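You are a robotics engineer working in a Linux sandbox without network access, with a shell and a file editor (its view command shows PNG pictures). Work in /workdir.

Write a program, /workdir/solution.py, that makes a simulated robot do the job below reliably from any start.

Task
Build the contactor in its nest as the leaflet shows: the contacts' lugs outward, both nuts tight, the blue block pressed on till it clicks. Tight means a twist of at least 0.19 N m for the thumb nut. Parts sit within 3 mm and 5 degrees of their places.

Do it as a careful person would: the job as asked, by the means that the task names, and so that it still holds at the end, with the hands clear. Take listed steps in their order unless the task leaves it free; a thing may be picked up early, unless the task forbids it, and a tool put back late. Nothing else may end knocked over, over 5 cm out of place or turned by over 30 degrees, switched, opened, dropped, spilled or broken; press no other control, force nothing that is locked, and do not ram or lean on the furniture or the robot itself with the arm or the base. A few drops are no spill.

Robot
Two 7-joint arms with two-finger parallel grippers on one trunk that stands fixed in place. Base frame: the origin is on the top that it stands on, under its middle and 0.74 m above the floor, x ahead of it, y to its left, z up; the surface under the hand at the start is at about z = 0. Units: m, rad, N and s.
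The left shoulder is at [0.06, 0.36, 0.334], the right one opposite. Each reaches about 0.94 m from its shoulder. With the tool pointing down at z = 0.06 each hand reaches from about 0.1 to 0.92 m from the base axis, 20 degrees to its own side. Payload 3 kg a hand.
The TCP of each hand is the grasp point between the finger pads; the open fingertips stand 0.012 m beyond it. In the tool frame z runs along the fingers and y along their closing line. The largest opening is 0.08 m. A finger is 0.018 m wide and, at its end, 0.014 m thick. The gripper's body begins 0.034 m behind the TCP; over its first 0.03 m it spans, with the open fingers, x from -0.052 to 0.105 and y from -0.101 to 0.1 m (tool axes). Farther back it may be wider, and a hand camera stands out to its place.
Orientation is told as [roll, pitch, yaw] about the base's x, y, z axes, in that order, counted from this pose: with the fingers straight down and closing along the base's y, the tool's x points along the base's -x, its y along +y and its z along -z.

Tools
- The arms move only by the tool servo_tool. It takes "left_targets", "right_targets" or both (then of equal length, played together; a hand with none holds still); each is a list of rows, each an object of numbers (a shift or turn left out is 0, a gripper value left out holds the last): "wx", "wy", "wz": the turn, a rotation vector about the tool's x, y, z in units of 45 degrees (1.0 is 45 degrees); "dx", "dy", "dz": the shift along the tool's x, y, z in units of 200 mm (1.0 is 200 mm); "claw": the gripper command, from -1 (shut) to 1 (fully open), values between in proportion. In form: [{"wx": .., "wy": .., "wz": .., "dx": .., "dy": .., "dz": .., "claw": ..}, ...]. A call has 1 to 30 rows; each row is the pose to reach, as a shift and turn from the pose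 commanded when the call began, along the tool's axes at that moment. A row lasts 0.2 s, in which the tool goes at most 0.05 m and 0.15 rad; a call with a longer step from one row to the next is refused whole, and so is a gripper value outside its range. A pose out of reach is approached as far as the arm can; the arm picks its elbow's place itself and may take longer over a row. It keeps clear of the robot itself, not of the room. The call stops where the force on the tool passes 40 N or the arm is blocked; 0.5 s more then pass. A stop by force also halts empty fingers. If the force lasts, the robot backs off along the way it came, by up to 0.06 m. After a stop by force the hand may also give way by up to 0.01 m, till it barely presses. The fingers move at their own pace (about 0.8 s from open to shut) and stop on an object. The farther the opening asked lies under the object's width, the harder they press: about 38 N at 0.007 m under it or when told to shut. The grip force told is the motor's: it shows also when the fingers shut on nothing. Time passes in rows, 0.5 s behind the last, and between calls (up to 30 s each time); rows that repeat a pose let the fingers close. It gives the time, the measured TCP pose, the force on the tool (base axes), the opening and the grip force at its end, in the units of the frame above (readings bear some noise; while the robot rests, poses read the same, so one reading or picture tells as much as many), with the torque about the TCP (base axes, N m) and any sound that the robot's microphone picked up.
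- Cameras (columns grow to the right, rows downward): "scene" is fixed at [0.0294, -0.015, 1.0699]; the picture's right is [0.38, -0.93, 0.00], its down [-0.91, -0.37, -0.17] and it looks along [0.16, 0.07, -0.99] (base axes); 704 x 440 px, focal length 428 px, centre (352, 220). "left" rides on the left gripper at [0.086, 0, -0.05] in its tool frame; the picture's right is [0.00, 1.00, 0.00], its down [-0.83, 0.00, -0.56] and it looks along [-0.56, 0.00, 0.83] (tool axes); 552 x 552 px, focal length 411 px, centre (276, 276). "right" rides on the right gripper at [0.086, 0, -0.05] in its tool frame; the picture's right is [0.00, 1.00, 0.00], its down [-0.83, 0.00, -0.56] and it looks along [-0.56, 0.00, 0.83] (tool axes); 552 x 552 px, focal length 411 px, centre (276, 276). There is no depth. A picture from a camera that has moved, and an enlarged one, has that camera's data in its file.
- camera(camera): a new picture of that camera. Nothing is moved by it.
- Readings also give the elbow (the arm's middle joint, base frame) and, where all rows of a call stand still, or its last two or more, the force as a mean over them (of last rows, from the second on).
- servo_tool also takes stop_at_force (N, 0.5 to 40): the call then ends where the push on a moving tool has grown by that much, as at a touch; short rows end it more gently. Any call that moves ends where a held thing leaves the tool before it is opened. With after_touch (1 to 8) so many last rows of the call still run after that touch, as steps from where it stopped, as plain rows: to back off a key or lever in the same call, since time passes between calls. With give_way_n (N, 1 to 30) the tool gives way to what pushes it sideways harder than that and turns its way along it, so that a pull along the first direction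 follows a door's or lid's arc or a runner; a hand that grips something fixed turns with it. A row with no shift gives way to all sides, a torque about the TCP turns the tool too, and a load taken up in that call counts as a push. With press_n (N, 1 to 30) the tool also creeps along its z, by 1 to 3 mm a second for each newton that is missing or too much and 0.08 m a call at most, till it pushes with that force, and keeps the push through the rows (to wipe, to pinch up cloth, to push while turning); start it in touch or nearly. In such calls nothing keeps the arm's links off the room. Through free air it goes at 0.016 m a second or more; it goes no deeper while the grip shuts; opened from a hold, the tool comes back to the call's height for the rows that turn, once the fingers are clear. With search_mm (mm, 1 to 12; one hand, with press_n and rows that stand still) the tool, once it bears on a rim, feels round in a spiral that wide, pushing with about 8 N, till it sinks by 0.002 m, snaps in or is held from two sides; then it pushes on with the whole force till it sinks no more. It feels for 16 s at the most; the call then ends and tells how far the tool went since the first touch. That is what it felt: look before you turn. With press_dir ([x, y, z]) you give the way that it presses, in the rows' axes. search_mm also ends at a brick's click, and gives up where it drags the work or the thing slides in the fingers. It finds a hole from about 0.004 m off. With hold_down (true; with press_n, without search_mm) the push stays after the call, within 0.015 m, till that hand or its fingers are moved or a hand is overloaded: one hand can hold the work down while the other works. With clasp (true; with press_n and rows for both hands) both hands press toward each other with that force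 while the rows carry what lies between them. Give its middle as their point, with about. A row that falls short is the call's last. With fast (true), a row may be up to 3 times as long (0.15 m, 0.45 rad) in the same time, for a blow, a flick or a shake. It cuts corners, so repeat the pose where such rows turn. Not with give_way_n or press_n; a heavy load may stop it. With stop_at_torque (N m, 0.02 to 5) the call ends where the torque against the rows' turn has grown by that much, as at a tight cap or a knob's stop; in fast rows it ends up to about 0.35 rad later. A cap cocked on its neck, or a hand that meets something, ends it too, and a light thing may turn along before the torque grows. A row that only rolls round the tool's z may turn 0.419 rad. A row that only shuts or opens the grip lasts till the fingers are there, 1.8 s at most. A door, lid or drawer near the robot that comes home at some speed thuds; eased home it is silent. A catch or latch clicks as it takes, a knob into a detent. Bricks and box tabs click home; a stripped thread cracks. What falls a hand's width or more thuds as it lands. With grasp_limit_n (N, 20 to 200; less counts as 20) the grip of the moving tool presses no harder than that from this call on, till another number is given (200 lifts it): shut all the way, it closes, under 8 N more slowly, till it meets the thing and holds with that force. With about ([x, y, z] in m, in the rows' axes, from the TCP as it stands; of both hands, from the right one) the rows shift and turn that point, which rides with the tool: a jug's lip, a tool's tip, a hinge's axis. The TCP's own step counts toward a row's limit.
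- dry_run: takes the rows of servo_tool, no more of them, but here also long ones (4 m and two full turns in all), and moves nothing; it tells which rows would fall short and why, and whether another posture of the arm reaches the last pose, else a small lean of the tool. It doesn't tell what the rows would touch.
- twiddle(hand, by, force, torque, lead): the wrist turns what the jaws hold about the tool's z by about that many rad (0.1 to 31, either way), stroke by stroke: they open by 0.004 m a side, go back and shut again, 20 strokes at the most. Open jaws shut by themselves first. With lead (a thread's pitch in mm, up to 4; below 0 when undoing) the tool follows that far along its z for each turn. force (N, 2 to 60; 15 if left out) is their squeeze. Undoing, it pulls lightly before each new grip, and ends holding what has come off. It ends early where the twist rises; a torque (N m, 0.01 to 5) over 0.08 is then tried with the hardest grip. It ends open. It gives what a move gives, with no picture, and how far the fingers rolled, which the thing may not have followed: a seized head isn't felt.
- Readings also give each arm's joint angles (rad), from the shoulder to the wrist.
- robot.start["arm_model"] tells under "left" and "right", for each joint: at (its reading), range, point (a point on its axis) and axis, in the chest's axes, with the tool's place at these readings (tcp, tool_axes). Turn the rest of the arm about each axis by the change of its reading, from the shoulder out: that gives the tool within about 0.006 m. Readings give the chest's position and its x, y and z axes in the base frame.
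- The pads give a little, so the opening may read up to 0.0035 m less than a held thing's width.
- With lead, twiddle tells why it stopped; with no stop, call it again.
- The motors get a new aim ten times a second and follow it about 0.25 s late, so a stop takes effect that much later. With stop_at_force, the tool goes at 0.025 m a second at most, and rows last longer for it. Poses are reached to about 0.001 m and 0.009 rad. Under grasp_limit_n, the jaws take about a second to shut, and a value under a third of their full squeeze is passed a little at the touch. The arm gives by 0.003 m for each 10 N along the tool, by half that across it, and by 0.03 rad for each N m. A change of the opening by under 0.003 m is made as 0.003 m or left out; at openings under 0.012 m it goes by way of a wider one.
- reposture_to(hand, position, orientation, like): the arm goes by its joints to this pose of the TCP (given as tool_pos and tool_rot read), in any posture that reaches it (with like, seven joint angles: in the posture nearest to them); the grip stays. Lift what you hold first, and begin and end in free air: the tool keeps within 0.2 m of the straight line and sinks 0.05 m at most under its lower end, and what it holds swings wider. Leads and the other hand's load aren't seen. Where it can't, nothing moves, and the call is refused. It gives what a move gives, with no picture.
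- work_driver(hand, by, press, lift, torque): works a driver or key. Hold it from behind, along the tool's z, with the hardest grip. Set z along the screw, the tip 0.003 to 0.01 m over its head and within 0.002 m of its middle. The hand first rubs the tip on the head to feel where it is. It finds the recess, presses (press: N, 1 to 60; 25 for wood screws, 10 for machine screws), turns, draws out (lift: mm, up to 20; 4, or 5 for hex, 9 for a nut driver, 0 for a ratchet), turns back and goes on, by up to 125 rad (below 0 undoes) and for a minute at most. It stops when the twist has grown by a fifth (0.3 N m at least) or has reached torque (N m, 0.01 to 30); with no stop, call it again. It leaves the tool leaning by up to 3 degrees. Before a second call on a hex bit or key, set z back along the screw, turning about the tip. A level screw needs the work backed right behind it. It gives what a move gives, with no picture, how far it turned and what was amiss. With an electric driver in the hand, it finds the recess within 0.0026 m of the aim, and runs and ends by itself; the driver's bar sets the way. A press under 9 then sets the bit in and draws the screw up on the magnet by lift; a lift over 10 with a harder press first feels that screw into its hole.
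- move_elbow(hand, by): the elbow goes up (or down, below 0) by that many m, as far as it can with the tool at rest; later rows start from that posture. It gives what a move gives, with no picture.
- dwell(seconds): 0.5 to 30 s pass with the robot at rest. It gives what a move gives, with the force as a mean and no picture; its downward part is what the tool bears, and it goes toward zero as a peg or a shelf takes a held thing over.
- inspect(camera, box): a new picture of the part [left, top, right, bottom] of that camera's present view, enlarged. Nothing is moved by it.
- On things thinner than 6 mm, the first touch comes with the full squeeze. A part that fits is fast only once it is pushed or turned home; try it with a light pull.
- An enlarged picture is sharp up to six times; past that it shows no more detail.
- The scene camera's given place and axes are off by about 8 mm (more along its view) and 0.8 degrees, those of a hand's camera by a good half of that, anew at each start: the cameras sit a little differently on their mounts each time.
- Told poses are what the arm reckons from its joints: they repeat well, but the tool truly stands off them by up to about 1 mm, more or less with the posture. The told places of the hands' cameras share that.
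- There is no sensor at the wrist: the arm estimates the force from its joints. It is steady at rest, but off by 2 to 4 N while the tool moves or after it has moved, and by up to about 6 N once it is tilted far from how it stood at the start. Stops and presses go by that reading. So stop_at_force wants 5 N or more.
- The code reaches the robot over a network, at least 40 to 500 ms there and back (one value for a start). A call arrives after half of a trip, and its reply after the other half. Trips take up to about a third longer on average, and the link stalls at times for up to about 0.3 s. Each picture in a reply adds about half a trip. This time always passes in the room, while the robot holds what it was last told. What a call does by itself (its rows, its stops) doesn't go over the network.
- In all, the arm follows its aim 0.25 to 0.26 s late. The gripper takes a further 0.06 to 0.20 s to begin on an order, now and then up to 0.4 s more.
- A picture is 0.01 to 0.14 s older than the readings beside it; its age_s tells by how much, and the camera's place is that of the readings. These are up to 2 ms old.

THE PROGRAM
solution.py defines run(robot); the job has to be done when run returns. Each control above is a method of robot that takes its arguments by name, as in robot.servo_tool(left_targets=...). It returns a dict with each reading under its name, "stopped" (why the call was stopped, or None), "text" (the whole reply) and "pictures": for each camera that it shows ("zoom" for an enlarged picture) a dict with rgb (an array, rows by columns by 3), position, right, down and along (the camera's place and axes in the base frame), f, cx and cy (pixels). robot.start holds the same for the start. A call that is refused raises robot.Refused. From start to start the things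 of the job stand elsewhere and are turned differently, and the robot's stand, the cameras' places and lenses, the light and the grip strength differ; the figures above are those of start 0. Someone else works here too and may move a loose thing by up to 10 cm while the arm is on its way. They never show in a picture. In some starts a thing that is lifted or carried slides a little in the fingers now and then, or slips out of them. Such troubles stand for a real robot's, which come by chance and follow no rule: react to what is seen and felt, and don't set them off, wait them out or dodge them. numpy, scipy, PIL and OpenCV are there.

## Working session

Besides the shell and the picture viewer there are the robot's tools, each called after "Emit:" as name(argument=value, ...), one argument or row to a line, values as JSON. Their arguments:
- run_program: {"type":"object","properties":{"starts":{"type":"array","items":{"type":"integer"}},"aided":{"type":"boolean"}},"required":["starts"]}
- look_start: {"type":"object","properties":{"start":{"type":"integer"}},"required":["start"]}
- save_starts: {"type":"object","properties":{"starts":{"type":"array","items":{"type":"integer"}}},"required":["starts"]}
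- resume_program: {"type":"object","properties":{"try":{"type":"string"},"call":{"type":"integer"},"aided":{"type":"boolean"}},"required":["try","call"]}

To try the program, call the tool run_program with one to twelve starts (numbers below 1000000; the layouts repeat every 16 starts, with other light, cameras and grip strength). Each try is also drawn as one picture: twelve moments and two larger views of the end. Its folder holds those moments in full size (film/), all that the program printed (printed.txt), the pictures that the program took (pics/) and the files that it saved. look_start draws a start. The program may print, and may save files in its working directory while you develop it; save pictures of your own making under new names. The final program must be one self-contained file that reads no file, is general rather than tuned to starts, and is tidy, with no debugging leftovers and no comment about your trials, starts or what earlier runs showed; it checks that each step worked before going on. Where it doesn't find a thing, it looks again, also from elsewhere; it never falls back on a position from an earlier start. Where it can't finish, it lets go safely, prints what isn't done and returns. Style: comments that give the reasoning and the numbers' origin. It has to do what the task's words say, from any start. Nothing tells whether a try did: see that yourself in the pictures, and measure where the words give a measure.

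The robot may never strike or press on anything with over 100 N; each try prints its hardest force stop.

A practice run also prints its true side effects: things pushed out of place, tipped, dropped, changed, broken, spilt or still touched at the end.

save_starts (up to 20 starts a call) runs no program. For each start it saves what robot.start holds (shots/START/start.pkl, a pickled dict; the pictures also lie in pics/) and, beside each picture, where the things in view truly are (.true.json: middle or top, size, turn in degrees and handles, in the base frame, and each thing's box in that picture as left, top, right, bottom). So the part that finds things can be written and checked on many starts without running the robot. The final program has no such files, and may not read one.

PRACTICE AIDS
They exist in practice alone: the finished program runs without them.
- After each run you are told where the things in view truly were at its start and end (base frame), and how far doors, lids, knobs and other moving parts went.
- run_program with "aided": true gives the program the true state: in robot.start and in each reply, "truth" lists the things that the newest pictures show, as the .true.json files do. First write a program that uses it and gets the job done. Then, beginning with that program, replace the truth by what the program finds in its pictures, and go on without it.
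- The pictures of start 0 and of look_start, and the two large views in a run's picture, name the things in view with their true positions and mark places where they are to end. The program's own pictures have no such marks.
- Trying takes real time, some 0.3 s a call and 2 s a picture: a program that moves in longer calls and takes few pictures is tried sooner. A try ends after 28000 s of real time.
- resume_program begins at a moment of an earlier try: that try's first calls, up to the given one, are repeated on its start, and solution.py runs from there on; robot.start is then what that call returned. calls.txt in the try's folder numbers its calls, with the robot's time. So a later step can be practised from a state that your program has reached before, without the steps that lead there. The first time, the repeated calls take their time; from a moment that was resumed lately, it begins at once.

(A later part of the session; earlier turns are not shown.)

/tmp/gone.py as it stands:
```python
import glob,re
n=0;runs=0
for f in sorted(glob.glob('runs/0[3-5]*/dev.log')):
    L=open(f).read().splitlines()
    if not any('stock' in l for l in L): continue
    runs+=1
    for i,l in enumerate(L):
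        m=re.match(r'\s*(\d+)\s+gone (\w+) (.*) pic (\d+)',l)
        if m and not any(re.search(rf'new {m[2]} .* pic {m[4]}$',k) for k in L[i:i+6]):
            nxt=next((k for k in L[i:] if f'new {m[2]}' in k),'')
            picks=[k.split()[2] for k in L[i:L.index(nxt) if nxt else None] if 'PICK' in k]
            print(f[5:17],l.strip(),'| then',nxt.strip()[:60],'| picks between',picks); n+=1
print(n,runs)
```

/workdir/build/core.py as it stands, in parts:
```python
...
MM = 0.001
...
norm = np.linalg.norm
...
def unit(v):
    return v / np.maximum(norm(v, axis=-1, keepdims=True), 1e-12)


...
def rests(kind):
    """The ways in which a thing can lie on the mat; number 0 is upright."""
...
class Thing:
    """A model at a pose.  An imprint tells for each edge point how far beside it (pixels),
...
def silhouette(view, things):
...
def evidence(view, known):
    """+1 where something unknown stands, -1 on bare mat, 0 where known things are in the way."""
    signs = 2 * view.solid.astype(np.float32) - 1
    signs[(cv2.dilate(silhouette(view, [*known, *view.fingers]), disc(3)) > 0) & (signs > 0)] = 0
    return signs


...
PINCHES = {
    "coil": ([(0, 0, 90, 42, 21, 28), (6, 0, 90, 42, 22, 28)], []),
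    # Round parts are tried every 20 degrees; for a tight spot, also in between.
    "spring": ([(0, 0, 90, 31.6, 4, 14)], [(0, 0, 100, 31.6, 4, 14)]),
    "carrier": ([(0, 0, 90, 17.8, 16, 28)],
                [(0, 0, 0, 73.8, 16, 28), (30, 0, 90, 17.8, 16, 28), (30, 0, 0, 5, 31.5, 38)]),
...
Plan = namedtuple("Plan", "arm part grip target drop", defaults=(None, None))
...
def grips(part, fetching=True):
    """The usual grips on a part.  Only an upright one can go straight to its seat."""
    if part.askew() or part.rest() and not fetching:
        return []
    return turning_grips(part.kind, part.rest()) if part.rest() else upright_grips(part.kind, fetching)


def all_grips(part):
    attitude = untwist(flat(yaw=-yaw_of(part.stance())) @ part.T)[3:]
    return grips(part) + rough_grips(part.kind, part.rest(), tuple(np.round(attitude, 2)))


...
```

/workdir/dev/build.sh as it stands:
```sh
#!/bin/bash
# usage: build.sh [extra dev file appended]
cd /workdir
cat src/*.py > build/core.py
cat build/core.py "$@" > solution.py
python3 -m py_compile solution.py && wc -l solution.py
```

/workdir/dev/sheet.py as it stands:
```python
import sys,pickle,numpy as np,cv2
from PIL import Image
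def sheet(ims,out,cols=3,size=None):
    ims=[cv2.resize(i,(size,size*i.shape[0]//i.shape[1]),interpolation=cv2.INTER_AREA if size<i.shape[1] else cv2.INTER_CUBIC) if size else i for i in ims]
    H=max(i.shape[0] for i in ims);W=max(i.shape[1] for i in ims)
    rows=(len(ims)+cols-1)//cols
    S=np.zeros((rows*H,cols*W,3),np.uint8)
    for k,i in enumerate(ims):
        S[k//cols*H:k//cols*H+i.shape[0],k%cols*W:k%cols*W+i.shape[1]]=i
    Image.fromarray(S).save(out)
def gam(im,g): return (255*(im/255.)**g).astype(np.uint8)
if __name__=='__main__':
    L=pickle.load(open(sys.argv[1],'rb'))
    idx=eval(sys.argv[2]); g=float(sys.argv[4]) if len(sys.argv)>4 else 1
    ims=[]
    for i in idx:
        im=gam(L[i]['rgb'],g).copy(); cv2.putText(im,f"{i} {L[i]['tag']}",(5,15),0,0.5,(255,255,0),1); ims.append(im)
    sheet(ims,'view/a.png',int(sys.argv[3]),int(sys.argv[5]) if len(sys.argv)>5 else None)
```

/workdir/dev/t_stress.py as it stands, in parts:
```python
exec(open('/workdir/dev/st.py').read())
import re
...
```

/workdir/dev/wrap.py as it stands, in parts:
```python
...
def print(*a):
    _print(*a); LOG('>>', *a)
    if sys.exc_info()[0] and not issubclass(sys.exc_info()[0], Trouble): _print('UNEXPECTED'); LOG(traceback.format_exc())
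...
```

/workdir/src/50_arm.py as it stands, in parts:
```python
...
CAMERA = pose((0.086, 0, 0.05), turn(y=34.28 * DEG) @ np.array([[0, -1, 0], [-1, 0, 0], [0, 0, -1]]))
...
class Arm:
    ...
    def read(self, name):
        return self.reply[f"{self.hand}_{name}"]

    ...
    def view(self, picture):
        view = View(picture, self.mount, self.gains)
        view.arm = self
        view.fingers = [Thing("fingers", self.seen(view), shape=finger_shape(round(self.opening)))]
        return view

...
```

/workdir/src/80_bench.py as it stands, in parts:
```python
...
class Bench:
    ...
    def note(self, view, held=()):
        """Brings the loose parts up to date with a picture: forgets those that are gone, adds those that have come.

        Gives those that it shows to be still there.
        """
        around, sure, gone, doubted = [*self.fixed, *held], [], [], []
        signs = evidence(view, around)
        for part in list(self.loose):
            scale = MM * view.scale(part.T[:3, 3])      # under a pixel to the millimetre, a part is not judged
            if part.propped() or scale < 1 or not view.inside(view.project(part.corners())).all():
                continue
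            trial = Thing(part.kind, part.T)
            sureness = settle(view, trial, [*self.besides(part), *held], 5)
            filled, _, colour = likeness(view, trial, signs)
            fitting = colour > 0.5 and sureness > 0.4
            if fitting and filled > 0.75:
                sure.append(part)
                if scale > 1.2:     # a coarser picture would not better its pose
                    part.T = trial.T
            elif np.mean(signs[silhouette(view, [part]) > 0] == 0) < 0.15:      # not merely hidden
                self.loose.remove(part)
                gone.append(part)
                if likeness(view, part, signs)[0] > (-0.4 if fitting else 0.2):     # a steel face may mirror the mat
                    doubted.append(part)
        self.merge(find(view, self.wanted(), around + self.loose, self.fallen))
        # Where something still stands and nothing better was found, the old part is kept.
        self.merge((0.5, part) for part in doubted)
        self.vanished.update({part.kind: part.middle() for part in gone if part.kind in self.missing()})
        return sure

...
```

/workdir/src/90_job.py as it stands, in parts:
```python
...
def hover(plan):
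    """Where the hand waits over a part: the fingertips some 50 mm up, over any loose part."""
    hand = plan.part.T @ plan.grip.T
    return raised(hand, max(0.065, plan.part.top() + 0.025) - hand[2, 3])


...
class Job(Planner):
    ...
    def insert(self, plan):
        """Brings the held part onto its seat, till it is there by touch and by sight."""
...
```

View /workdir/view/a.png

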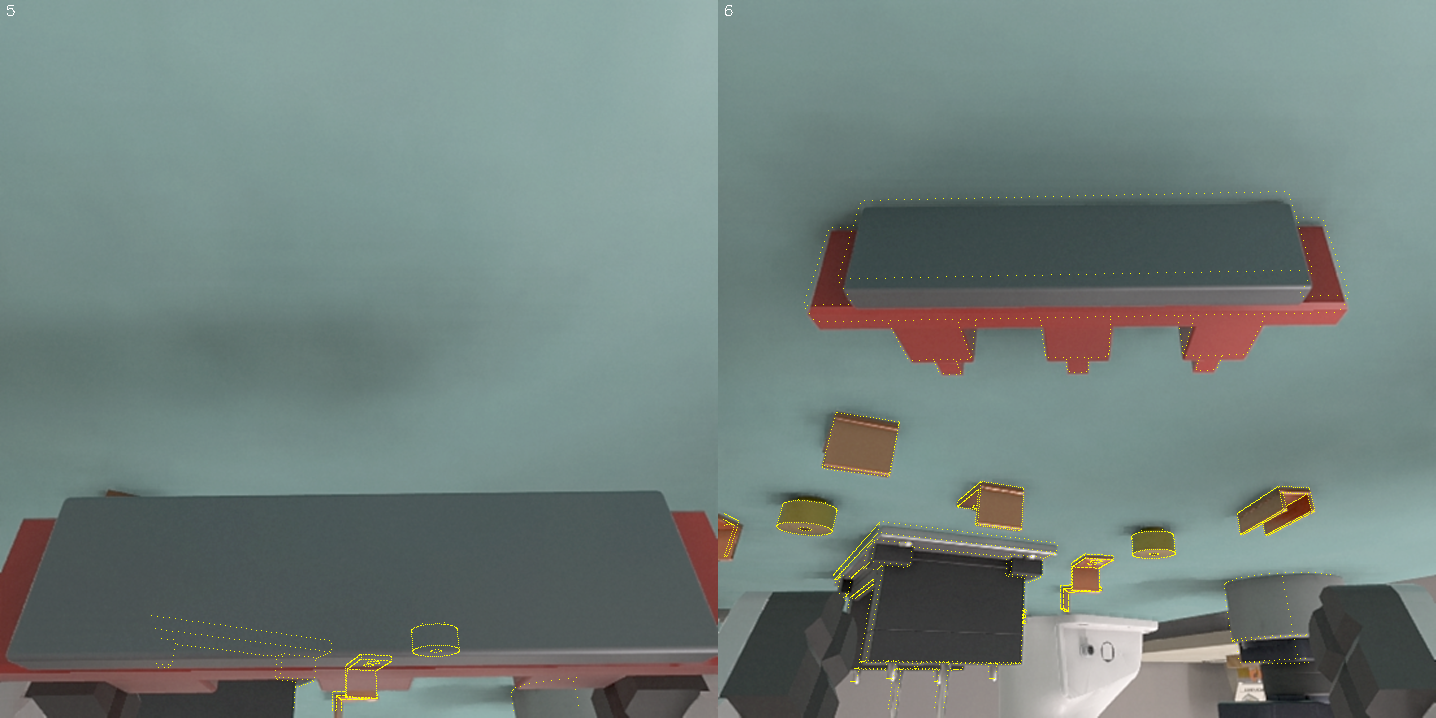

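```bash
cd /workdir; grep -n "def scale" -A4 src/30_vision.py; cat > /tmp/e2.py <<'E'
import sys; sys.path.insert(0,'/workdir/dev'); from ed import *
sub('''        signs = evidence(view, around)
        for part in list(self.loose):
''','''        # A steel face may mirror the mat, so it neither fills its own silhouette nor shows that it hides another.
        signs = evidence(view, around) * (1 - silhouette(view, held))
        for part in list(self.loose):
''')
sub('''(-0.4 if fitting else 0.2):     # a steel face may mirror the mat
''','''(-0.4 if fitting else 0.2):
''')
sub('''                if scale > 1.2:     # a coarser picture would not better its pose
''','''                if scale * unit(view.T[:3, 3] - part.T[:3, 3])[2] > 1.2:    # a coarser or flatter view would not help
''')
E
python3 /tmp/e2.py; awk 'length>120' src/*.py; : > dev/opt.py; dev/build.sh dev/wrap.py dev/opt.py; grep -n "def note" -A32 src/80_bench.py
```

```text
96:    def scale(self, point):
97-        """Pixels per metre at that point."""
98-        return self.f / norm(point - self.T[:3, 3])
99-
100-    def visible(self, thing, others):
2633 solution.py
183:    def note(self, view, held=()):
184-        """Brings the loose parts up to date with a picture: forgets those that are gone, adds those that have come.
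185-
186-        Gives those that it shows to be still there.
187-        """
188-        around, sure, gone, doubted = [*self.fixed, *held], [], [], []
189-        # A steel face may mirror the mat, so it neither fills its own silhouette nor shows that it hides another.
190-        signs = evidence(view, around) * (1 - silhouette(view, held))
191-        for part in list(self.loose):
192-            scale = MM * view.scale(part.T[:3, 3])      # under a pixel to the millimetre, a part is not judged
193-            if part.propped() or scale < 1 or not view.inside(view.project(part.corners())).all():
194-                continue
195-            trial = Thing(part.kind, part.T)
196-            sureness = settle(view, trial, [*self.besides(part), *held], 5)
197-            filled, _, colour = likeness(view, trial, signs)
198-            fitting = colour > 0.5 and sureness > 0.4
199-            if fitting and filled > 0.75:
200-                sure.append(part)
201-                if scale * unit(view.T[:3, 3] - part.T[:3, 3])[2] > 1.2:    # a coarser or flatter view would not help
202-                    part.T = trial.T
203-            elif np.mean(signs[silhouette(view, [part]) > 0] == 0) < 0.15:      # not merely hidden
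204-                self.loose.remove(part)
205-                gone.append(part)
206-                if likeness(view, part, signs)[0] > (-0.4 if fitting else 0.2):
207-                    doubted.append(part)
208-        self.merge(find(view, self.wanted(), around + self.loose, self.fallen))
209-        # Where something still stands and nothing better was found, the old part is kept.
210-        self.merge((0.5, part) for part in doubted)
211-        self.vanished.update({part.kind: part.middle() for part in gone if part.kind in self.missing()})
212-        return sure
213-
214-    def reconsider(self, view, part):
215-        """Judges anew, from close by, which way up a part lies."""
```

```bash
cd /workdir; cat > /tmp/eff.py <<'E'
exec(open('/workdir/dev/h.py').read())
for kind in PINCHES:
    out=[]
    for n,r in enumerate(rests(kind)):
        part=Thing(kind,r.T); v=[]
        for g in all_grips(part):
            cam=(hover(Plan(None,part,g))@CAMERA)[:3,3]; d=cam-part.T[:3,3]
            v.append(411*MM/norm(d)*unit(d)[2])
        u=[411*MM/norm(d)*unit(d)[2] for g in grips(part) for d in [(hover(Plan(None,part,g))@CAMERA)[:3,3]-part.T[:3,3]]]
        out.append('%.2f/%.2f'%(min(v,default=9),min(u,default=9)))
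    print(kind,out)
E
python3 /tmp/eff.py
```

```text
coil ['1.42/1.72', '1.07/1.19']
spring ['1.65/1.86', '1.31/1.39']
carrier ['1.01/1.28', '1.03/1.16']
rail ['0.97/0.97', '0.74/1.10']
contact ['1.48/1.55', '1.32/1.39', '1.28/2.02', '1.29/1.32', '1.29/1.32']
bridge ['1.37/1.57', '1.26/1.57', '1.24/1.64', '1.39/1.41']
chute ['0.86/0.97', '0.72/0.85']
nut ['1.75/1.86', '1.37/1.41', '1.58/1.58']
block ['1.44/1.86', '1.12/1.27', '1.07/1.31', '1.06/1.19']
```

```bash
cd /workdir; cat > /tmp/e3.py <<'E'
import sys; sys.path.insert(0,'/workdir/dev'); from ed import *
sub('''                if scale * unit(view.T[:3, 3] - part.T[:3, 3])[2] > 1.2:    # a coarser or flatter view would not help
''','''                if scale > 1.2:     # a coarser picture would not better its pose
''')
E
python3 /tmp/e3.py; dev/build.sh dev/wrap.py dev/opt.py
```

```text
2633 solution.py
```

Emit:
run_program(
  starts=[135,151,128,130,134,136,142,149,155],
)

```text
start 135: the program ran to its end; ended at 1724 s after 944 calls; force stops 0; side effects: none; picture: runs/060_start135/film.png
truly, at the start (base frame, m): magnet coil middle [0.29, 0.213, 0.014], turned 29.0 degrees; return spring middle [0.144, 0.272, 0.007], turned 133.0 degrees; contact carrier middle [0.138, 0.17, 0.02], turned 20.0 degrees; contact bridge middle [0.191, -0.173, 0.006], turned 18.0 degrees; contact bridge middle [0.459, -0.131, 0.006], turned -51.0 degrees; contact bridge middle [0.444, 0.089, 0.006], turned 93.0 degrees; terminal rail middle [0.262, 0.373, 0.011], turned -90.0 degrees; fixed contact middle [0.201, -0.01, 0.01], turned -168.0 degrees; fixed contact middle [0.507, -0.352, 0.01], turned -89.0 degrees; fixed contact middle [0.445, 0.017, 0.01], turned -165.0 degrees; terminal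 rail middle [0.416, 0.394, 0.011], turned -160.0 degrees; fixed contact middle [0.387, -0.165, 0.01], turned 0.0 degrees; fixed contact middle [0.384, 0.069, 0.01], turned 1.0 degrees; fixed contact middle [0.15, 0.097, 0.01], turned 130.0 degrees; arc chute middle [0.439, 0.185, 0.02], turned -78.0 degrees; thumb nut middle [0.213, -0.102, 0.007], turned -96.0 degrees
truly, at the end (base frame, m): contact carrier middle [0.3, 0.05, 0.074], turned 89.0 degrees; contact bridge middle [0.3, 0.021, 0.089], turned -91.0 degrees; contact bridge middle [0.3, 0.081, 0.089], turned 89.0 degrees; contact bridge middle [0.301, 0.051, 0.089], turned 89.0 degrees; terminal rail middle [0.27, 0.05, 0.077], turned -90.0 degrees; fixed contact middle [0.269, 0.02, 0.086], turned -91.0 degrees; fixed contact middle [0.269, 0.05, 0.086], turned -90.0 degrees; fixed contact middle [0.331, 0.02, 0.085], turned 90.0 degrees; terminal rail middle [0.33, 0.05, 0.077], turned -91.0 degrees; fixed contact middle [0.332, 0.079, 0.085], turned 89.0 degrees; fixed contact middle [0.332, 0.05, 0.085], turned 89.0 degrees; fixed contact middle [0.269, 0.08, 0.086], turned -90.0 degrees; arc chute middle [0.3, 0.05, 0.095], turned -90.0 degrees; thumb nut middle [0.3, 0.108, 0.115], turned -173.0 degrees; thumb nut middle [0.3, -0.008, 0.115], turned -22.0 degrees; auxiliary block middle [0.3, 0.05, 0.121], turned 90.0 degrees
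Setback: the right arm stopped on its way: stopped in row 8 (right hand): the held thing left the tool; the commanded pose is now the measured one
Setback: the right arm stopped on its way: stopped in row 4 (right hand): the held thing left the tool; the commanded pose is now the measured one
Setback: the left arm stopped on its way: stopped in row 5 (left hand): the held thing left the tool; the commanded pose is now the measured one
Setback: the right arm stopped on its way: stopped in row 6 (right hand): the held thing left the tool; the commanded pose is now the measured one
Setback: the left arm stopped on its way: stopped in row 4 (left hand): the held thing left the tool; the commanded pose is now the measured one
Setback: no clear way to the block
BUILT

start 151: the program ran to its end; ended at 1450 s after 823 calls; force stops 0; side effects: none; picture: runs/060_start151/film.png
truly, at the start (base frame, m): magnet coil middle [0.29, 0.213, 0.014], turned 29.0 degrees; return spring middle [0.144, 0.272, 0.007], turned 133.0 degrees; contact carrier middle [0.138, 0.17, 0.02], turned 20.0 degrees; contact bridge middle [0.191, -0.173, 0.006], turned 18.0 degrees; contact bridge middle [0.459, -0.131, 0.006], turned -51.0 degrees; contact bridge middle [0.444, 0.089, 0.006], turned 93.0 degrees; terminal rail middle [0.262, 0.373, 0.011], turned -90.0 degrees; fixed contact middle [0.201, -0.01, 0.01], turned -168.0 degrees; fixed contact middle [0.507, -0.352, 0.01], turned -89.0 degrees; fixed contact middle [0.445, 0.017, 0.01], turned -165.0 degrees; terminal rail middle [0.416, 0.394, 0.011], turned -160.0 degrees; fixed contact middle [0.387, -0.165, 0.01], turned 0.0 degrees; fixed contact middle [0.384, 0.069, 0.01], turned 1.0 degrees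; fixed contact middle [0.15, 0.097, 0.01], turned 130.0 degrees; arc chute middle [0.439, 0.185, 0.02], turned -78.0 degrees; thumb nut middle [0.213, -0.102, 0.007], turned -96.0 degrees
truly, at the end (base frame, m): contact carrier middle [0.299, 0.05, 0.074], turned 90.0 degrees; contact bridge middle [0.299, 0.08, 0.089], turned 90.0 degrees; contact bridge middle [0.299, 0.049, 0.089], turned -90.0 degrees; contact bridge middle [0.3, 0.02, 0.089], turned 89.0 degrees; terminal rail middle [0.269, 0.05, 0.077], turned -90.0 degrees; fixed contact middle [0.331, 0.051, 0.085], turned 89.0 degrees; fixed contact middle [0.269, 0.05, 0.086], turned -92.0 degrees; fixed contact middle [0.268, 0.08, 0.086], turned -89.0 degrees; terminal rail middle [0.33, 0.051, 0.077], turned -90.0 degrees; fixed contact middle [0.331, 0.021, 0.085], turned 90.0 degrees; fixed contact middle [0.269, 0.02, 0.086], turned -90.0 degrees; fixed contact middle [0.331, 0.081, 0.085], turned 89.0 degrees; arc chute middle [0.3, 0.05, 0.095], turned -90.0 degrees; thumb nut middle [0.3, 0.108, 0.115], turned -174.0 degrees; thumb nut middle [0.3, -0.008, 0.115], turned -15.0 degrees; auxiliary block middle [0.3, 0.05, 0.121], turned 90.0 degrees
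Setback: the bridge stops 10 mm over its seat
Setback: no clear way to the block
BUILT

start 128: the program ran to its end; ended at 1270 s after 725 calls; force stops 0; side effects: none; picture: runs/060_start128/film.png
truly, at the start (base frame, m): magnet coil middle [0.3, 0.317, 0.014], turned -12.0 degrees; return spring middle [0.442, 0.133, 0.007], turned -48.0 degrees; contact carrier middle [0.239, 0.444, 0.02], turned 132.0 degrees; contact bridge middle [0.369, -0.08, 0.006], turned 96.0 degrees; contact bridge middle [0.366, -0.15, 0.006], turned -35.0 degrees; contact bridge middle [0.251, -0.18, 0.006], turned 157.0 degrees; terminal rail middle [0.078, 0.163, 0.011], turned 91.0 degrees; fixed contact middle [0.12, 0.059, 0.01], turned 20.0 degrees; fixed contact middle [0.154, -0.035, 0.01], turned -130.0 degrees; terminal rail middle [0.382, 0.448, 0.011], turned 160.0 degrees; fixed contact middle [0.396, 0.031, 0.01], turned 64.0 degrees; fixed contact middle [0.301, 0.011, 0.01], turned 18.0 degrees; fixed contact middle [0.335, -0.288, 0.01], turned 68.0 degrees; arc chute middle [0.412, 0.276, 0.02], turned 110.0 degrees; thumb nut middle [0.097, -0.078, 0.007], turned -80.0 degrees; thumb nut middle [0.159, 0.161, 0.007], turned 141.0 degrees
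truly, at the end (base frame, m): contact bridge middle [0.3, 0.15, 0.089], turned 90.0 degrees; contact bridge middle [0.3, 0.121, 0.089], turned -90.0 degrees; terminal rail middle [0.27, 0.15, 0.077], turned 90.0 degrees; fixed contact middle [0.27, 0.12, 0.086], turned -89.0 degrees; fixed contact middle [0.27, 0.18, 0.086], turned -89.0 degrees; fixed contact middle [0.269, 0.15, 0.086], turned -90.0 degrees; terminal rail middle [0.33, 0.15, 0.077], turned 90.0 degrees; fixed contact middle [0.33, 0.12, 0.085], turned 90.0 degrees; fixed contact middle [0.331, 0.15, 0.085], turned 89.0 degrees; fixed contact middle [0.33, 0.18, 0.085], turned 91.0 degrees; arc chute middle [0.3, 0.15, 0.095], turned 90.0 degrees; thumb nut middle [0.3, 0.208, 0.115], turned -148.0 degrees; thumb nut middle [0.3, 0.092, 0.115], turned 96.0 degrees; auxiliary block middle [0.3, 0.15, 0.121], turned -90.0 degrees
BUILT

start 130: the program ran to its end; ended at 1234 s after 671 calls; force stops 0; side effects: none; picture: runs/060_start130/film.png
truly, at the start (base frame, m): magnet coil middle [0.417, 0.327, 0.014], turned -18.0 degrees; return spring middle [0.394, 0.081, 0.007], turned -88.0 degrees; contact bridge middle [0.448, -0.237, 0.006], turned 48.0 degrees; contact bridge middle [0.343, -0.218, 0.006], turned 97.0 degrees; contact bridge middle [0.188, -0.266, 0.006], turned 83.0 degrees; terminal rail middle [0.227, 0.334, 0.011], turned 110.0 degrees; fixed contact middle [0.178, 0.109, 0.01], turned -171.0 degrees; fixed contact middle [0.407, -0.122, 0.01], turned -145.0 degrees; terminal rail middle [0.251, 0.204, 0.011], turned 166.0 degrees; fixed contact middle [0.255, -0.377, 0.01], turned 102.0 degrees; fixed contact middle [0.184, -0.207, 0.01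], turned -129.0 degrees; fixed contact middle [0.405, -0.068, 0.01], turned 75.0 degrees; arc chute middle [0.39, 0.199, 0.02], turned 60.0 degrees; thumb nut middle [0.523, -0.242, 0.007], turned -80.0 degrees; thumb nut middle [0.265, -0.161, 0.007], turned -129.0 degrees; auxiliary block middle [0.232, -0.08, 0.013], turned -55.0 degrees
truly, at the end (base frame, m): contact carrier middle [0.299, 0.05, 0.074], turned 90.0 degrees; contact bridge middle [0.299, 0.02, 0.089], turned 90.0 degrees; contact bridge middle [0.299, 0.05, 0.089], turned 90.0 degrees; contact bridge middle [0.299, 0.08, 0.089], turned 90.0 degrees; terminal rail middle [0.33, 0.051, 0.077], turned 90.0 degrees; fixed contact middle [0.269, 0.05, 0.085], turned -90.0 degrees; fixed contact middle [0.331, 0.081, 0.086], turned 88.0 degrees; fixed contact middle [0.269, 0.08, 0.085], turned -91.0 degrees; terminal rail middle [0.27, 0.05, 0.077], turned -90.0 degrees; fixed contact middle [0.331, 0.051, 0.086], turned 90.0 degrees; fixed contact middle [0.269, 0.02, 0.085], turned -89.0 degrees; fixed contact middle [0.331, 0.021, 0.086], turned 90.0 degrees; arc chute middle [0.3, 0.051, 0.095], turned 90.0 degrees; thumb nut middle [0.3, 0.108, 0.115], turned -130.0 degrees; thumb nut middle [0.3, -0.008, 0.115], turned -174.0 degrees; auxiliary block middle [0.3, 0.051, 0.121], turned -90.0 degrees
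BUILT

start 134: the program ran to its end; ended at 1255 s after 672 calls; force stops 0; side effects: none; picture: runs/060_start134/film.png
truly, at the start (base frame, m): return spring middle [0.446, 0.031, 0.007], turned -146.0 degrees; contact carrier middle [0.186, 0.1, 0.02], turned 85.0 degrees; contact bridge middle [0.47, -0.196, 0.006], turned 12.0 degrees; contact bridge middle [0.456, -0.063, 0.006], turned -68.0 degrees; contact bridge middle [0.238, -0.321, 0.006], turned 19.0 degrees; terminal rail middle [0.422, 0.122, 0.011], turned 8.0 degrees; fixed contact middle [0.352, -0.267, 0.01], turned -164.0 degrees; fixed contact middle [0.206, 0.003, 0.01], turned 58.0 degrees; fixed contact middle [0.211, -0.141, 0.01], turned -133.0 degrees; terminal rail middle [0.43, 0.352, 0.011], turned -93.0 degrees; fixed contact middle [0.304, -0.343, 0.01], turned 4.0 degrees; fixed contact middle [0.414, -0.32, 0.01], turned -173.0 degrees; fixed contact middle [0.151, -0.071, 0.01], turned 151.0 degrees; arc chute middle [0.404, 0.211, 0.02], turned -161.0 degrees; thumb nut middle [0.471, -0.343, 0.007], turned 4.0 degrees; thumb nut middle [0.363, -0.357, 0.007], turned -30.0 degrees
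truly, at the end (base frame, m): contact carrier middle [0.3, 0.001, 0.074], turned 90.0 degrees; contact bridge middle [0.3, 0.001, 0.089], turned -90.0 degrees; contact bridge middle [0.3, 0.031, 0.089], turned -90.0 degrees; contact bridge middle [0.3, -0.029, 0.089], turned 90.0 degrees; terminal rail middle [0.33, -0.001, 0.077], turned 90.0 degrees; fixed contact middle [0.269, 0.001, 0.085], turned -90.0 degrees; fixed contact middle [0.332, 0.029, 0.086], turned 90.0 degrees; fixed contact middle [0.269, -0.029, 0.085], turned -91.0 degrees; terminal rail middle [0.27, 0.0, 0.077], turned -90.0 degrees; fixed contact middle [0.332, 0.0, 0.086], turned 90.0 degrees; fixed contact middle [0.269, 0.03, 0.085], turned -91.0 degrees; fixed contact middle [0.332, -0.03, 0.086], turned 92.0 degrees; arc chute middle [0.3, -0.001, 0.095], turned -90.0 degrees; thumb nut middle [0.3, 0.058, 0.115], turned -68.0 degrees; thumb nut middle [0.3, -0.058, 0.115], turned -101.0 degrees; auxiliary block middle [0.3, -0.001, 0.121], turned 90.0 degrees
BUILT

start 136: the program ran to its end; ended at 1413 s after 710 calls; force stops 0; side effects: none; picture: runs/060_start136/film.png
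truly, at the start (base frame, m): magnet coil middle [0.24, 0.226, 0.014], turned 10.0 degrees; return spring middle [0.206, -0.013, 0.007], turned -52.0 degrees; contact carrier middle [0.181, 0.353, 0.02], turned 121.0 degrees; contact bridge middle [0.147, -0.234, 0.006], turned 26.0 degrees; contact bridge middle [0.074, -0.091, 0.006], turned -77.0 degrees; contact bridge middle [0.442, 0.017, 0.006], turned 85.0 degrees; terminal rail middle [0.382, 0.329, 0.011], turned 171.0 degrees; fixed contact middle [0.438, 0.1, 0.01], turned -179.0 degrees; fixed contact middle [0.198, -0.098, 0.01], turned -150.0 degrees; fixed contact middle [0.194, 0.149, 0.01], turned 19.0 degrees; terminal rail middle [0.442, 0.454, 0.011], turned 69.0 degrees; fixed contact middle [0.418, -0.105, 0.01], turned 13.0 degrees; fixed contact middle [0.493, -0.179, 0.01], turned -48.0 degrees; fixed contact middle [0.31, -0.126, 0.01], turned 110.0 degrees; arc chute middle [0.403, 0.228, 0.02], turned 156.0 degrees; thumb nut middle [0.385, -0.358, 0.007], turned -79.0 degrees
truly, at the end (base frame, m): terminal rail middle [0.27, 0.05, 0.077], turned 90.0 degrees; fixed contact middle [0.268, 0.02, 0.086], turned -90.0 degrees; fixed contact middle [0.269, 0.05, 0.086], turned -90.0 degrees; fixed contact middle [0.33, 0.02, 0.085], turned 89.0 degrees; terminal rail middle [0.329, 0.05, 0.077], turned 90.0 degrees; fixed contact middle [0.331, 0.08, 0.085], turned 89.0 degrees; fixed contact middle [0.269, 0.08, 0.086], turned -90.0 degrees; fixed contact middle [0.33, 0.05, 0.085], turned 89.0 degrees; arc chute middle [0.3, 0.05, 0.095], turned 90.0 degrees; thumb nut middle [0.3, 0.108, 0.115], turned -155.0 degrees; thumb nut middle [0.3, -0.008, 0.115], turned 172.0 degrees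; auxiliary block middle [0.3, 0.05, 0.121], turned 88.0 degrees
BUILT

start 142: the program ran to its end; ended at 1271 s after 713 calls; force stops 0; side effects: none; picture: runs/060_start142/film.png
truly, at the start (base frame, m): magnet coil middle [0.117, 0.179, 0.014], turned 12.0 degrees; return spring middle [0.192, 0.367, 0.007], turned 1.0 degrees; contact carrier middle [0.273, 0.288, 0.02], turned 66.0 degrees; contact bridge middle [0.116, 0.012, 0.006], turned -19.0 degrees; contact bridge middle [0.2, 0.211, 0.006], turned 30.0 degrees; contact bridge middle [0.385, -0.058, 0.006], turned 20.0 degrees; terminal rail middle [0.276, 0.483, 0.011], turned 34.0 degrees; fixed contact middle [0.315, -0.12, 0.01], turned -117.0 degrees; fixed contact middle [0.404, 0.138, 0.01], turned 59.0 degrees; fixed contact middle [0.271, -0.258, 0.01], turned 0.0 degrees; terminal rail middle [0.326, 0.375, 0.011], turned 4.0 degrees; fixed contact middle [0.368, 0.251, 0.01], turned -82.0 degrees; fixed contact middle [0.385, -0.133, 0.01], turned 40.0 degrees; fixed contact middle [0.356, -0.281, 0.01], turned 66.0 degrees; arc chute middle [0.45, 0.263, 0.02], turned -95.0 degrees; thumb nut middle [0.37, -0.223, 0.007], turned -166.0 degrees
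truly, at the end (base frame, m): contact carrier middle [0.3, 0.101, 0.074], turned 90.0 degrees; contact bridge middle [0.3, 0.071, 0.089], turned 90.0 degrees; contact bridge middle [0.3, 0.101, 0.089], turned 90.0 degrees; contact bridge middle [0.3, 0.13, 0.089], turned 90.0 degrees; terminal rail middle [0.331, 0.101, 0.077], turned -90.0 degrees; fixed contact middle [0.269, 0.071, 0.085], turned -90.0 degrees; fixed contact middle [0.27, 0.13, 0.085], turned -90.0 degrees; fixed contact middle [0.332, 0.131, 0.086], turned 90.0 degrees; terminal rail middle [0.27, 0.101, 0.077], turned 90.0 degrees; fixed contact middle [0.269, 0.1, 0.085], turned -90.0 degrees; fixed contact middle [0.332, 0.071, 0.086], turned 90.0 degrees; fixed contact middle [0.332, 0.101, 0.086], turned 90.0 degrees; arc chute middle [0.301, 0.1, 0.095], turned -90.0 degrees; thumb nut middle [0.3, 0.042, 0.115], turned 142.0 degrees; thumb nut middle [0.3, 0.158, 0.115], turned -140.0 degrees; auxiliary block middle [0.301, 0.1, 0.121], turned -90.0 degrees
BUILT

start 149: the program ran to its end; ended at 1857 s after 902 calls; force stops 0; side effects: none; picture: runs/060_start149/film.png
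truly, at the start (base frame, m): return spring middle [0.106, -0.236, 0.007], turned -95.0 degrees; contact carrier middle [0.11, 0.067, 0.02], turned -51.0 degrees; contact bridge middle [0.228, -0.349, 0.006], turned -150.0 degrees; contact bridge middle [0.3, -0.472, 0.006], turned 73.0 degrees; contact bridge middle [0.403, -0.252, 0.006], turned -21.0 degrees; terminal rail middle [0.173, -0.035, 0.011], turned 153.0 degrees; fixed contact middle [0.396, -0.467, 0.01], turned -98.0 degrees; fixed contact middle [0.42, -0.531, 0.01], turned -161.0 degrees; fixed contact middle [0.353, -0.135, 0.01], turned -39.0 degrees; terminal rail middle [0.29, 0.11, 0.011], turned 82.0 degrees; fixed contact middle [0.161, -0.159, 0.01], turned -177.0 degrees; fixed contact middle [0.372, -0.59, 0.01], turned -96.0 degrees; arc chute middle [0.353, -0.072, 0.02], turned -180.0 degrees; thumb nut middle [0.23, -0.509, 0.007], turned 107.0 degrees; thumb nut middle [0.408, -0.322, 0.007], turned -86.0 degrees; auxiliary block middle [0.034, -0.531, 0.013], turned 128.0 degrees
truly, at the end (base frame, m): contact bridge middle [0.25, -0.171, 0.089], turned -90.0 degrees; terminal rail middle [0.22, -0.2, 0.077], turned 90.0 degrees; fixed contact middle [0.218, -0.2, 0.086], turned -91.0 degrees; fixed contact middle [0.281, -0.2, 0.085], turned 90.0 degrees; fixed contact middle [0.218, -0.17, 0.086], turned -91.0 degrees; terminal rail middle [0.28, -0.2, 0.077], turned 90.0 degrees; fixed contact middle [0.281, -0.171, 0.085], turned 90.0 degrees; fixed contact middle [0.218, -0.23, 0.086], turned -91.0 degrees; fixed contact middle [0.281, -0.23, 0.085], turned 90.0 degrees; arc chute middle [0.25, -0.201, 0.095], turned -91.0 degrees; thumb nut middle [0.25, -0.258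, 0.115], turned 71.0 degrees; thumb nut middle [0.25, -0.142, 0.115], turned -178.0 degrees; auxiliary block middle [0.25, -0.201, 0.121], turned -90.0 degrees
BUILT

start 155: the program ran to its end; ended at 1637 s after 777 calls; force stops 0; side effects: none; picture: runs/060_start155/film.png
truly, at the start (base frame, m): magnet coil middle [0.476, 0.292, 0.014], turned 36.0 degrees; return spring middle [0.397, -0.068, 0.007], turned -177.0 degrees; contact carrier middle [0.391, 0.334, 0.02], turned 71.0 degrees; contact bridge middle [0.213, -0.179, 0.006], turned -129.0 degrees; contact bridge middle [0.207, -0.283, 0.006], turned 57.0 degrees; contact bridge middle [0.298, -0.263, 0.006], turned -151.0 degrees; terminal rail middle [0.267, 0.204, 0.011], turned 67.0 degrees; fixed contact middle [0.399, -0.379, 0.01], turned 137.0 degrees; fixed contact middle [0.438, -0.278, 0.01], turned 97.0 degrees; fixed contact middle [0.113, 0.035, 0.01], turned -104.0 degrees; terminal rail middle [0.076, 0.225, 0.011], turned 6.0 degrees; fixed contact middle [0.125, -0.042, 0.01], turned 26.0 degrees; fixed contact middle [0.274, -0.192, 0.01], turned -162.0 degrees; fixed contact middle [0.17, -0.031, 0.01], turned -176.0 degrees; arc chute middle [0.39, 0.109, 0.02], turned -123.0 degrees; thumb nut middle [0.256, -0.448, 0.007], turned 113.0 degrees
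truly, at the end (base frame, m): return spring middle [0.25, -0.001, 0.047], turned 114.0 degrees; contact bridge middle [0.25, 0.029, 0.089], turned -90.0 degrees; contact bridge middle [0.25, -0.031, 0.089], turned 90.0 degrees; contact bridge middle [0.25, -0.001, 0.089], turned -90.0 degrees; terminal rail middle [0.28, -0.001, 0.077], turned 90.0 degrees; fixed contact middle [0.219, 0.029, 0.085], turned -90.0 degrees; fixed contact middle [0.281, -0.001, 0.086], turned 89.0 degrees; fixed contact middle [0.281, 0.029, 0.086], turned 89.0 degrees; terminal rail middle [0.22, 0.0, 0.077], turned 90.0 degrees; fixed contact middle [0.218, -0.001, 0.085], turned -90.0 degrees; fixed contact middle [0.219, -0.03, 0.085], turned -90.0 degrees; fixed contact middle [0.281, -0.031, 0.086], turned 89.0 degrees; arc chute middle [0.25, 0.0, 0.095], turned -90.0 degrees; thumb nut middle [0.25, -0.058, 0.115], turned 158.0 degrees; thumb nut middle [0.25, 0.058, 0.115], turned 41.0 degrees; auxiliary block middle [0.25, 0.0, 0.121], turned 90.0 degrees
Setback: the right arm stopped on its way: stopped in row 17 (right hand): the held thing left the tool; the commanded pose is now the measured one
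Setback: the left arm stopped on its way: stopped in row 4 (left hand): the held thing left the tool; the commanded pose is now the measured one
Setback: the left arm stopped on its way: stopped in row 4 (left hand): the held thing left the tool; the commanded pose is now the measured one
BUILT
```

```bash
cd /workdir; grep FORCE runs/060_*/dev.log | cut -c1-200; echo; grep -B14 -A8 "no clear way to the block" runs/060_start151/dev.log | grep -v "held\|  off" | cut -c1-220; echo; grep -B70 -A6 "bridge stops" runs/060_start151/dev.log | grep -v "held" | cut -c1-160; sed -i 's/0\[3-5\]\*/060*/' /tmp/gone.py; python3 /tmp/gone.py | cut -c1-200
```

```text
 772    screw (31, 0.08, 15) False 15.708 z 127.8
 773    SITS nut 0.5 -0.1 1.1 0.0 -0.3 -0.0 sup 0.91 0.92 0.91 0.83 0.21 0.21 0.17 pic 232
 775    [twiddle stopped: the twist at the wrist rose to the torque asked for]
 775    screw (31, 0.08, 15) True 5.271 z 124.9
 776    SITS nut 0.4 0.8 0.8 0.5 0.2 0.0 sup 0.91 0.96 0.96 0.32 0.26 0.23 0.21 pic 233
 778    [twiddle stopped: the twist at the wrist rose to the torque asked for]
 778    screw (2, 0.3, 60) True 0.663 z 126.6
 779    SITS nut -0.3 -0.2 0.1 -0.1 0.5 -0.0 sup 0.94 0.94 0.92 0.31 0.28 0.24 0.24 pic 234
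 781    [twiddle stopped: the twist at the wrist rose to the torque asked for]
 781    screw (2, 0.3, 60) True 0.017 z 126.6
 784    SITS nut -0.1 0.0 0.2 -0.5 0.6 -0.0 sup 0.87 0.70 0.34 0.47 0.44 pic 235
 784 checkpoint cpu 110
 785 PICK block left (229,-336,-0) 68d w 39.8 hand (229,-336,24) -22d -> (0,-0,108) -0d drop 0.0 rest 0 0
 787    [reach] r as the arm can: row 13 (row 13: the arm would meet the other arm; short by 0.021 m and 0.052 rad)
 787 >> Setback: no clear way to the block
 787 RECOVER at (232,-316,154) -19d gripping False
 793    new block (233,-334,-0) 68d rest 0 pic 236
 793 checkpoint cpu 110
 794 PICK block left (233,-334,-0) 68d w 39.8 hand (233,-334,24) -22d -> (0,-0,108) -0d drop 0.0 rest 0 0
 797    reconsider block rest 0 pic 237
 802    took 0.4 0.2 0.9 0.2 -0.1 0.1 z 1.0 sup 0.68 open 39.4 pic 238

 539       off -0.2 0.2 18.7 0.4 -0.1 -0.2 frame sup 0.78 F [0.0, -0.8, -0.7]
 541       off -0.1 -0.1 14.1 -0.0 0.1 -0.1 frame sup 0.80 F [-0.1, -0.4, -0.6]
 543       off -0.6 -0.4 7.2 -0.0 0.1 -0.1 frame sup 0.79 F [-0.3, 0.1, -1.0]
 545       off -0.7 -0.0 2.8 0.0 0.1 -0.2 frame sup 0.82 F [0.2, -0.4, -0.9]
 545    left 2.8
 548    SITS bridge 0.2 0.2 -0.1 0.5 -0.0 -0.7 sup 0.94 0.53 0.37 0.39 0.43 pic 163
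 548 checkpoint cpu 75
 549 PICK bridge left (192,-172,-0) 19d w 45.8 hand (192,-172,17) 19d -> (30,0,83) 0d drop 0.0025 rest 0 0
 560    took -0.2 0.2 -0.1 0.0 -0.1 -0.2 z 0.4 sup 0.98 open 45.0 pic 166
 565       off -0.1 -1.0 25.9 0.1 -0.5 -0.2 frame sup 0.74 F [0.5, 1.5, -2.0]
 567       off -0.9 0.1 18.9 0.3 -0.1 0.1 frame sup 0.76 F [0.6, 0.8, -2.2]
 569       off 1.0 0.2 13.6 -0.2 0.1 0.1 frame sup 0.71 F [0.2, 0.7, -2.7]
 571       off -0.1 -0.3 13.6 -0.2 0.2 0.0 frame sup 0.72 F [0.2, 1.1, -3.2]
 573       off -0.2 -0.1 7.0 -0.3 0.2 -0.0 frame sup 0.70 F [-0.2, 0.8, -2.1]
 575       off -0.1 0.1 2.2 -0.3 0.2 -0.3 frame sup 0.74 F [-0.3, 0.2, -2.8]
 575    left 2.2
 578    SITS bridge 0.3 0.4 -0.1 0.3 0.2 -0.4 sup 0.86 0.50 0.42 0.44 0.57 pic 173
 578 checkpoint cpu 78
 582 PICK bridge right (457,-134,-0) 128d w 15.8 hand (447,-142,17) -142d -> (0,0,83) 0d drop 0.006500000000000001 rest 0 0
 592    took -0.5 -0.9 -0.8 -0.2 0.1 -0.1 z 0.1 sup 0.81 open 14.9 pic 176
 596       off 0.4 -1.7 25.9 0.0 -0.4 0.1 frame sup 0.63 F [-1.0, -1.8, -2.1]
 598       off 0.3 -1.3 18.3 0.1 0.2 0.2 frame sup 0.76 F [0.4, -1.3, -0.1]
 600       off 0.7 -0.5 14.6 0.1 0.1 0.1 frame sup 0.76 F [-1.0, -1.3, 0.7]
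 601    [servo_tool stopped: stopped in row 5 (right hand): the force on the tool changed by as much as was asked; the ]
 602       off 0.5 -0.3 10.2 0.0 0.1 0.3 frame sup 0.76 F [-1.5, -2.8, -0.4]
 602    left 10.2
 604       off -0.5 -0.0 13.2 0.1 0.1 0.2 frame sup 0.80 F [-1.7, -1.1, -1.2]
 605    [servo_tool stopped: stopped in row 4 (right hand): the force on the tool changed by as much as was asked; the ]
 606       off 0.8 -0.3 10.2 0.1 0.1 0.4 frame sup 0.78 F [-0.8, -1.1, -0.1]
 606    left 10.2
 608       off 0.5 -0.7 14.4 0.2 0.1 0.3 frame sup 0.78 F [-2.6, -2.7, -1.4]
 609    [servo_tool stopped: stopped in row 5 (right hand): the force on the tool changed by as much as was asked; the ]
 610       off 1.0 -0.5 10.1 0.1 0.0 -0.2 frame sup 0.77 F [-1.0, -2.7, 1.1]
 610    left 10.1
 612       off -0.1 -0.1 14.5 0.3 0.1 -0.4 frame sup 0.78 F [-1.2, -1.6, -1.7]
 613    [servo_tool stopped: stopped in row 5 (right hand): the force on the tool changed by as much as was asked; the ]
 614       off 0.6 0.3 10.2 -0.3 0.2 0.2 frame sup 0.78 F [-1.6, -2.1, 0.6]
 614    left 10.2
 616       off 0.5 0.1 13.1 -0.2 0.2 0.2 frame sup 0.77 F [-1.4, -2.2, -0.8]
 617    [servo_tool stopped: stopped in row 4 (right hand): the force on the tool changed by as much as was asked; the ]
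 618       off 0.6 -0.9 9.8 -0.3 0.2 0.3 frame sup 0.78 F [-0.8, -0.2, 0.8]
 618    left 9.8
 620       off -0.3 -0.6 14.8 -0.2 0.2 0.3 frame sup 0.79 F [-0.5, -1.5, -0.5]
 621    [servo_tool stopped: stopped in row 5 (right hand): the force on the tool changed by as much as was asked; the ]
 622       off 0.3 -0.3 10.2 -0.3 0.2 0.4 frame sup 0.78 F [-2.1, -1.4, 0.5]
 622    left 10.2
 623 >> Setback: the bridge stops 10 mm over its seat
 623 RECOVER at (286,50,114) -180d gripping True
 630    [servo_tool stopped: stopped in row 5 (right hand): the force on the tool changed by as much as was asked; the ]
 634 checkpoint cpu 85
 636 PICK bridge right (179,-0,0) 120d w 15.8 hand (179,-0,18) -150d -> MAT (160,-20,0) 150d drop None rest 0 0
 644    took -1.8 -0.9 -0.8 0.4 0.1 -0.6 z -0.3 sup 0.85 open 14.9 pic 194
060_start134 206    gone rail (431,353,0) 87d pic 62 | then 209    new rail (350,333,0) 69d rest 0 pic 63 | picks between []
060_start151 152    gone coil (291,214,-0) 29d pic 47 | then 155    new coil (212,231,-0) 19d rest 0 pic 48 | picks between []
060_start155 390    gone contact (124,-41,-0) 26d pic 120 | then 393    new contact (159,11,0) 32d rest 0 pic 121 | picks between []
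3 9
```

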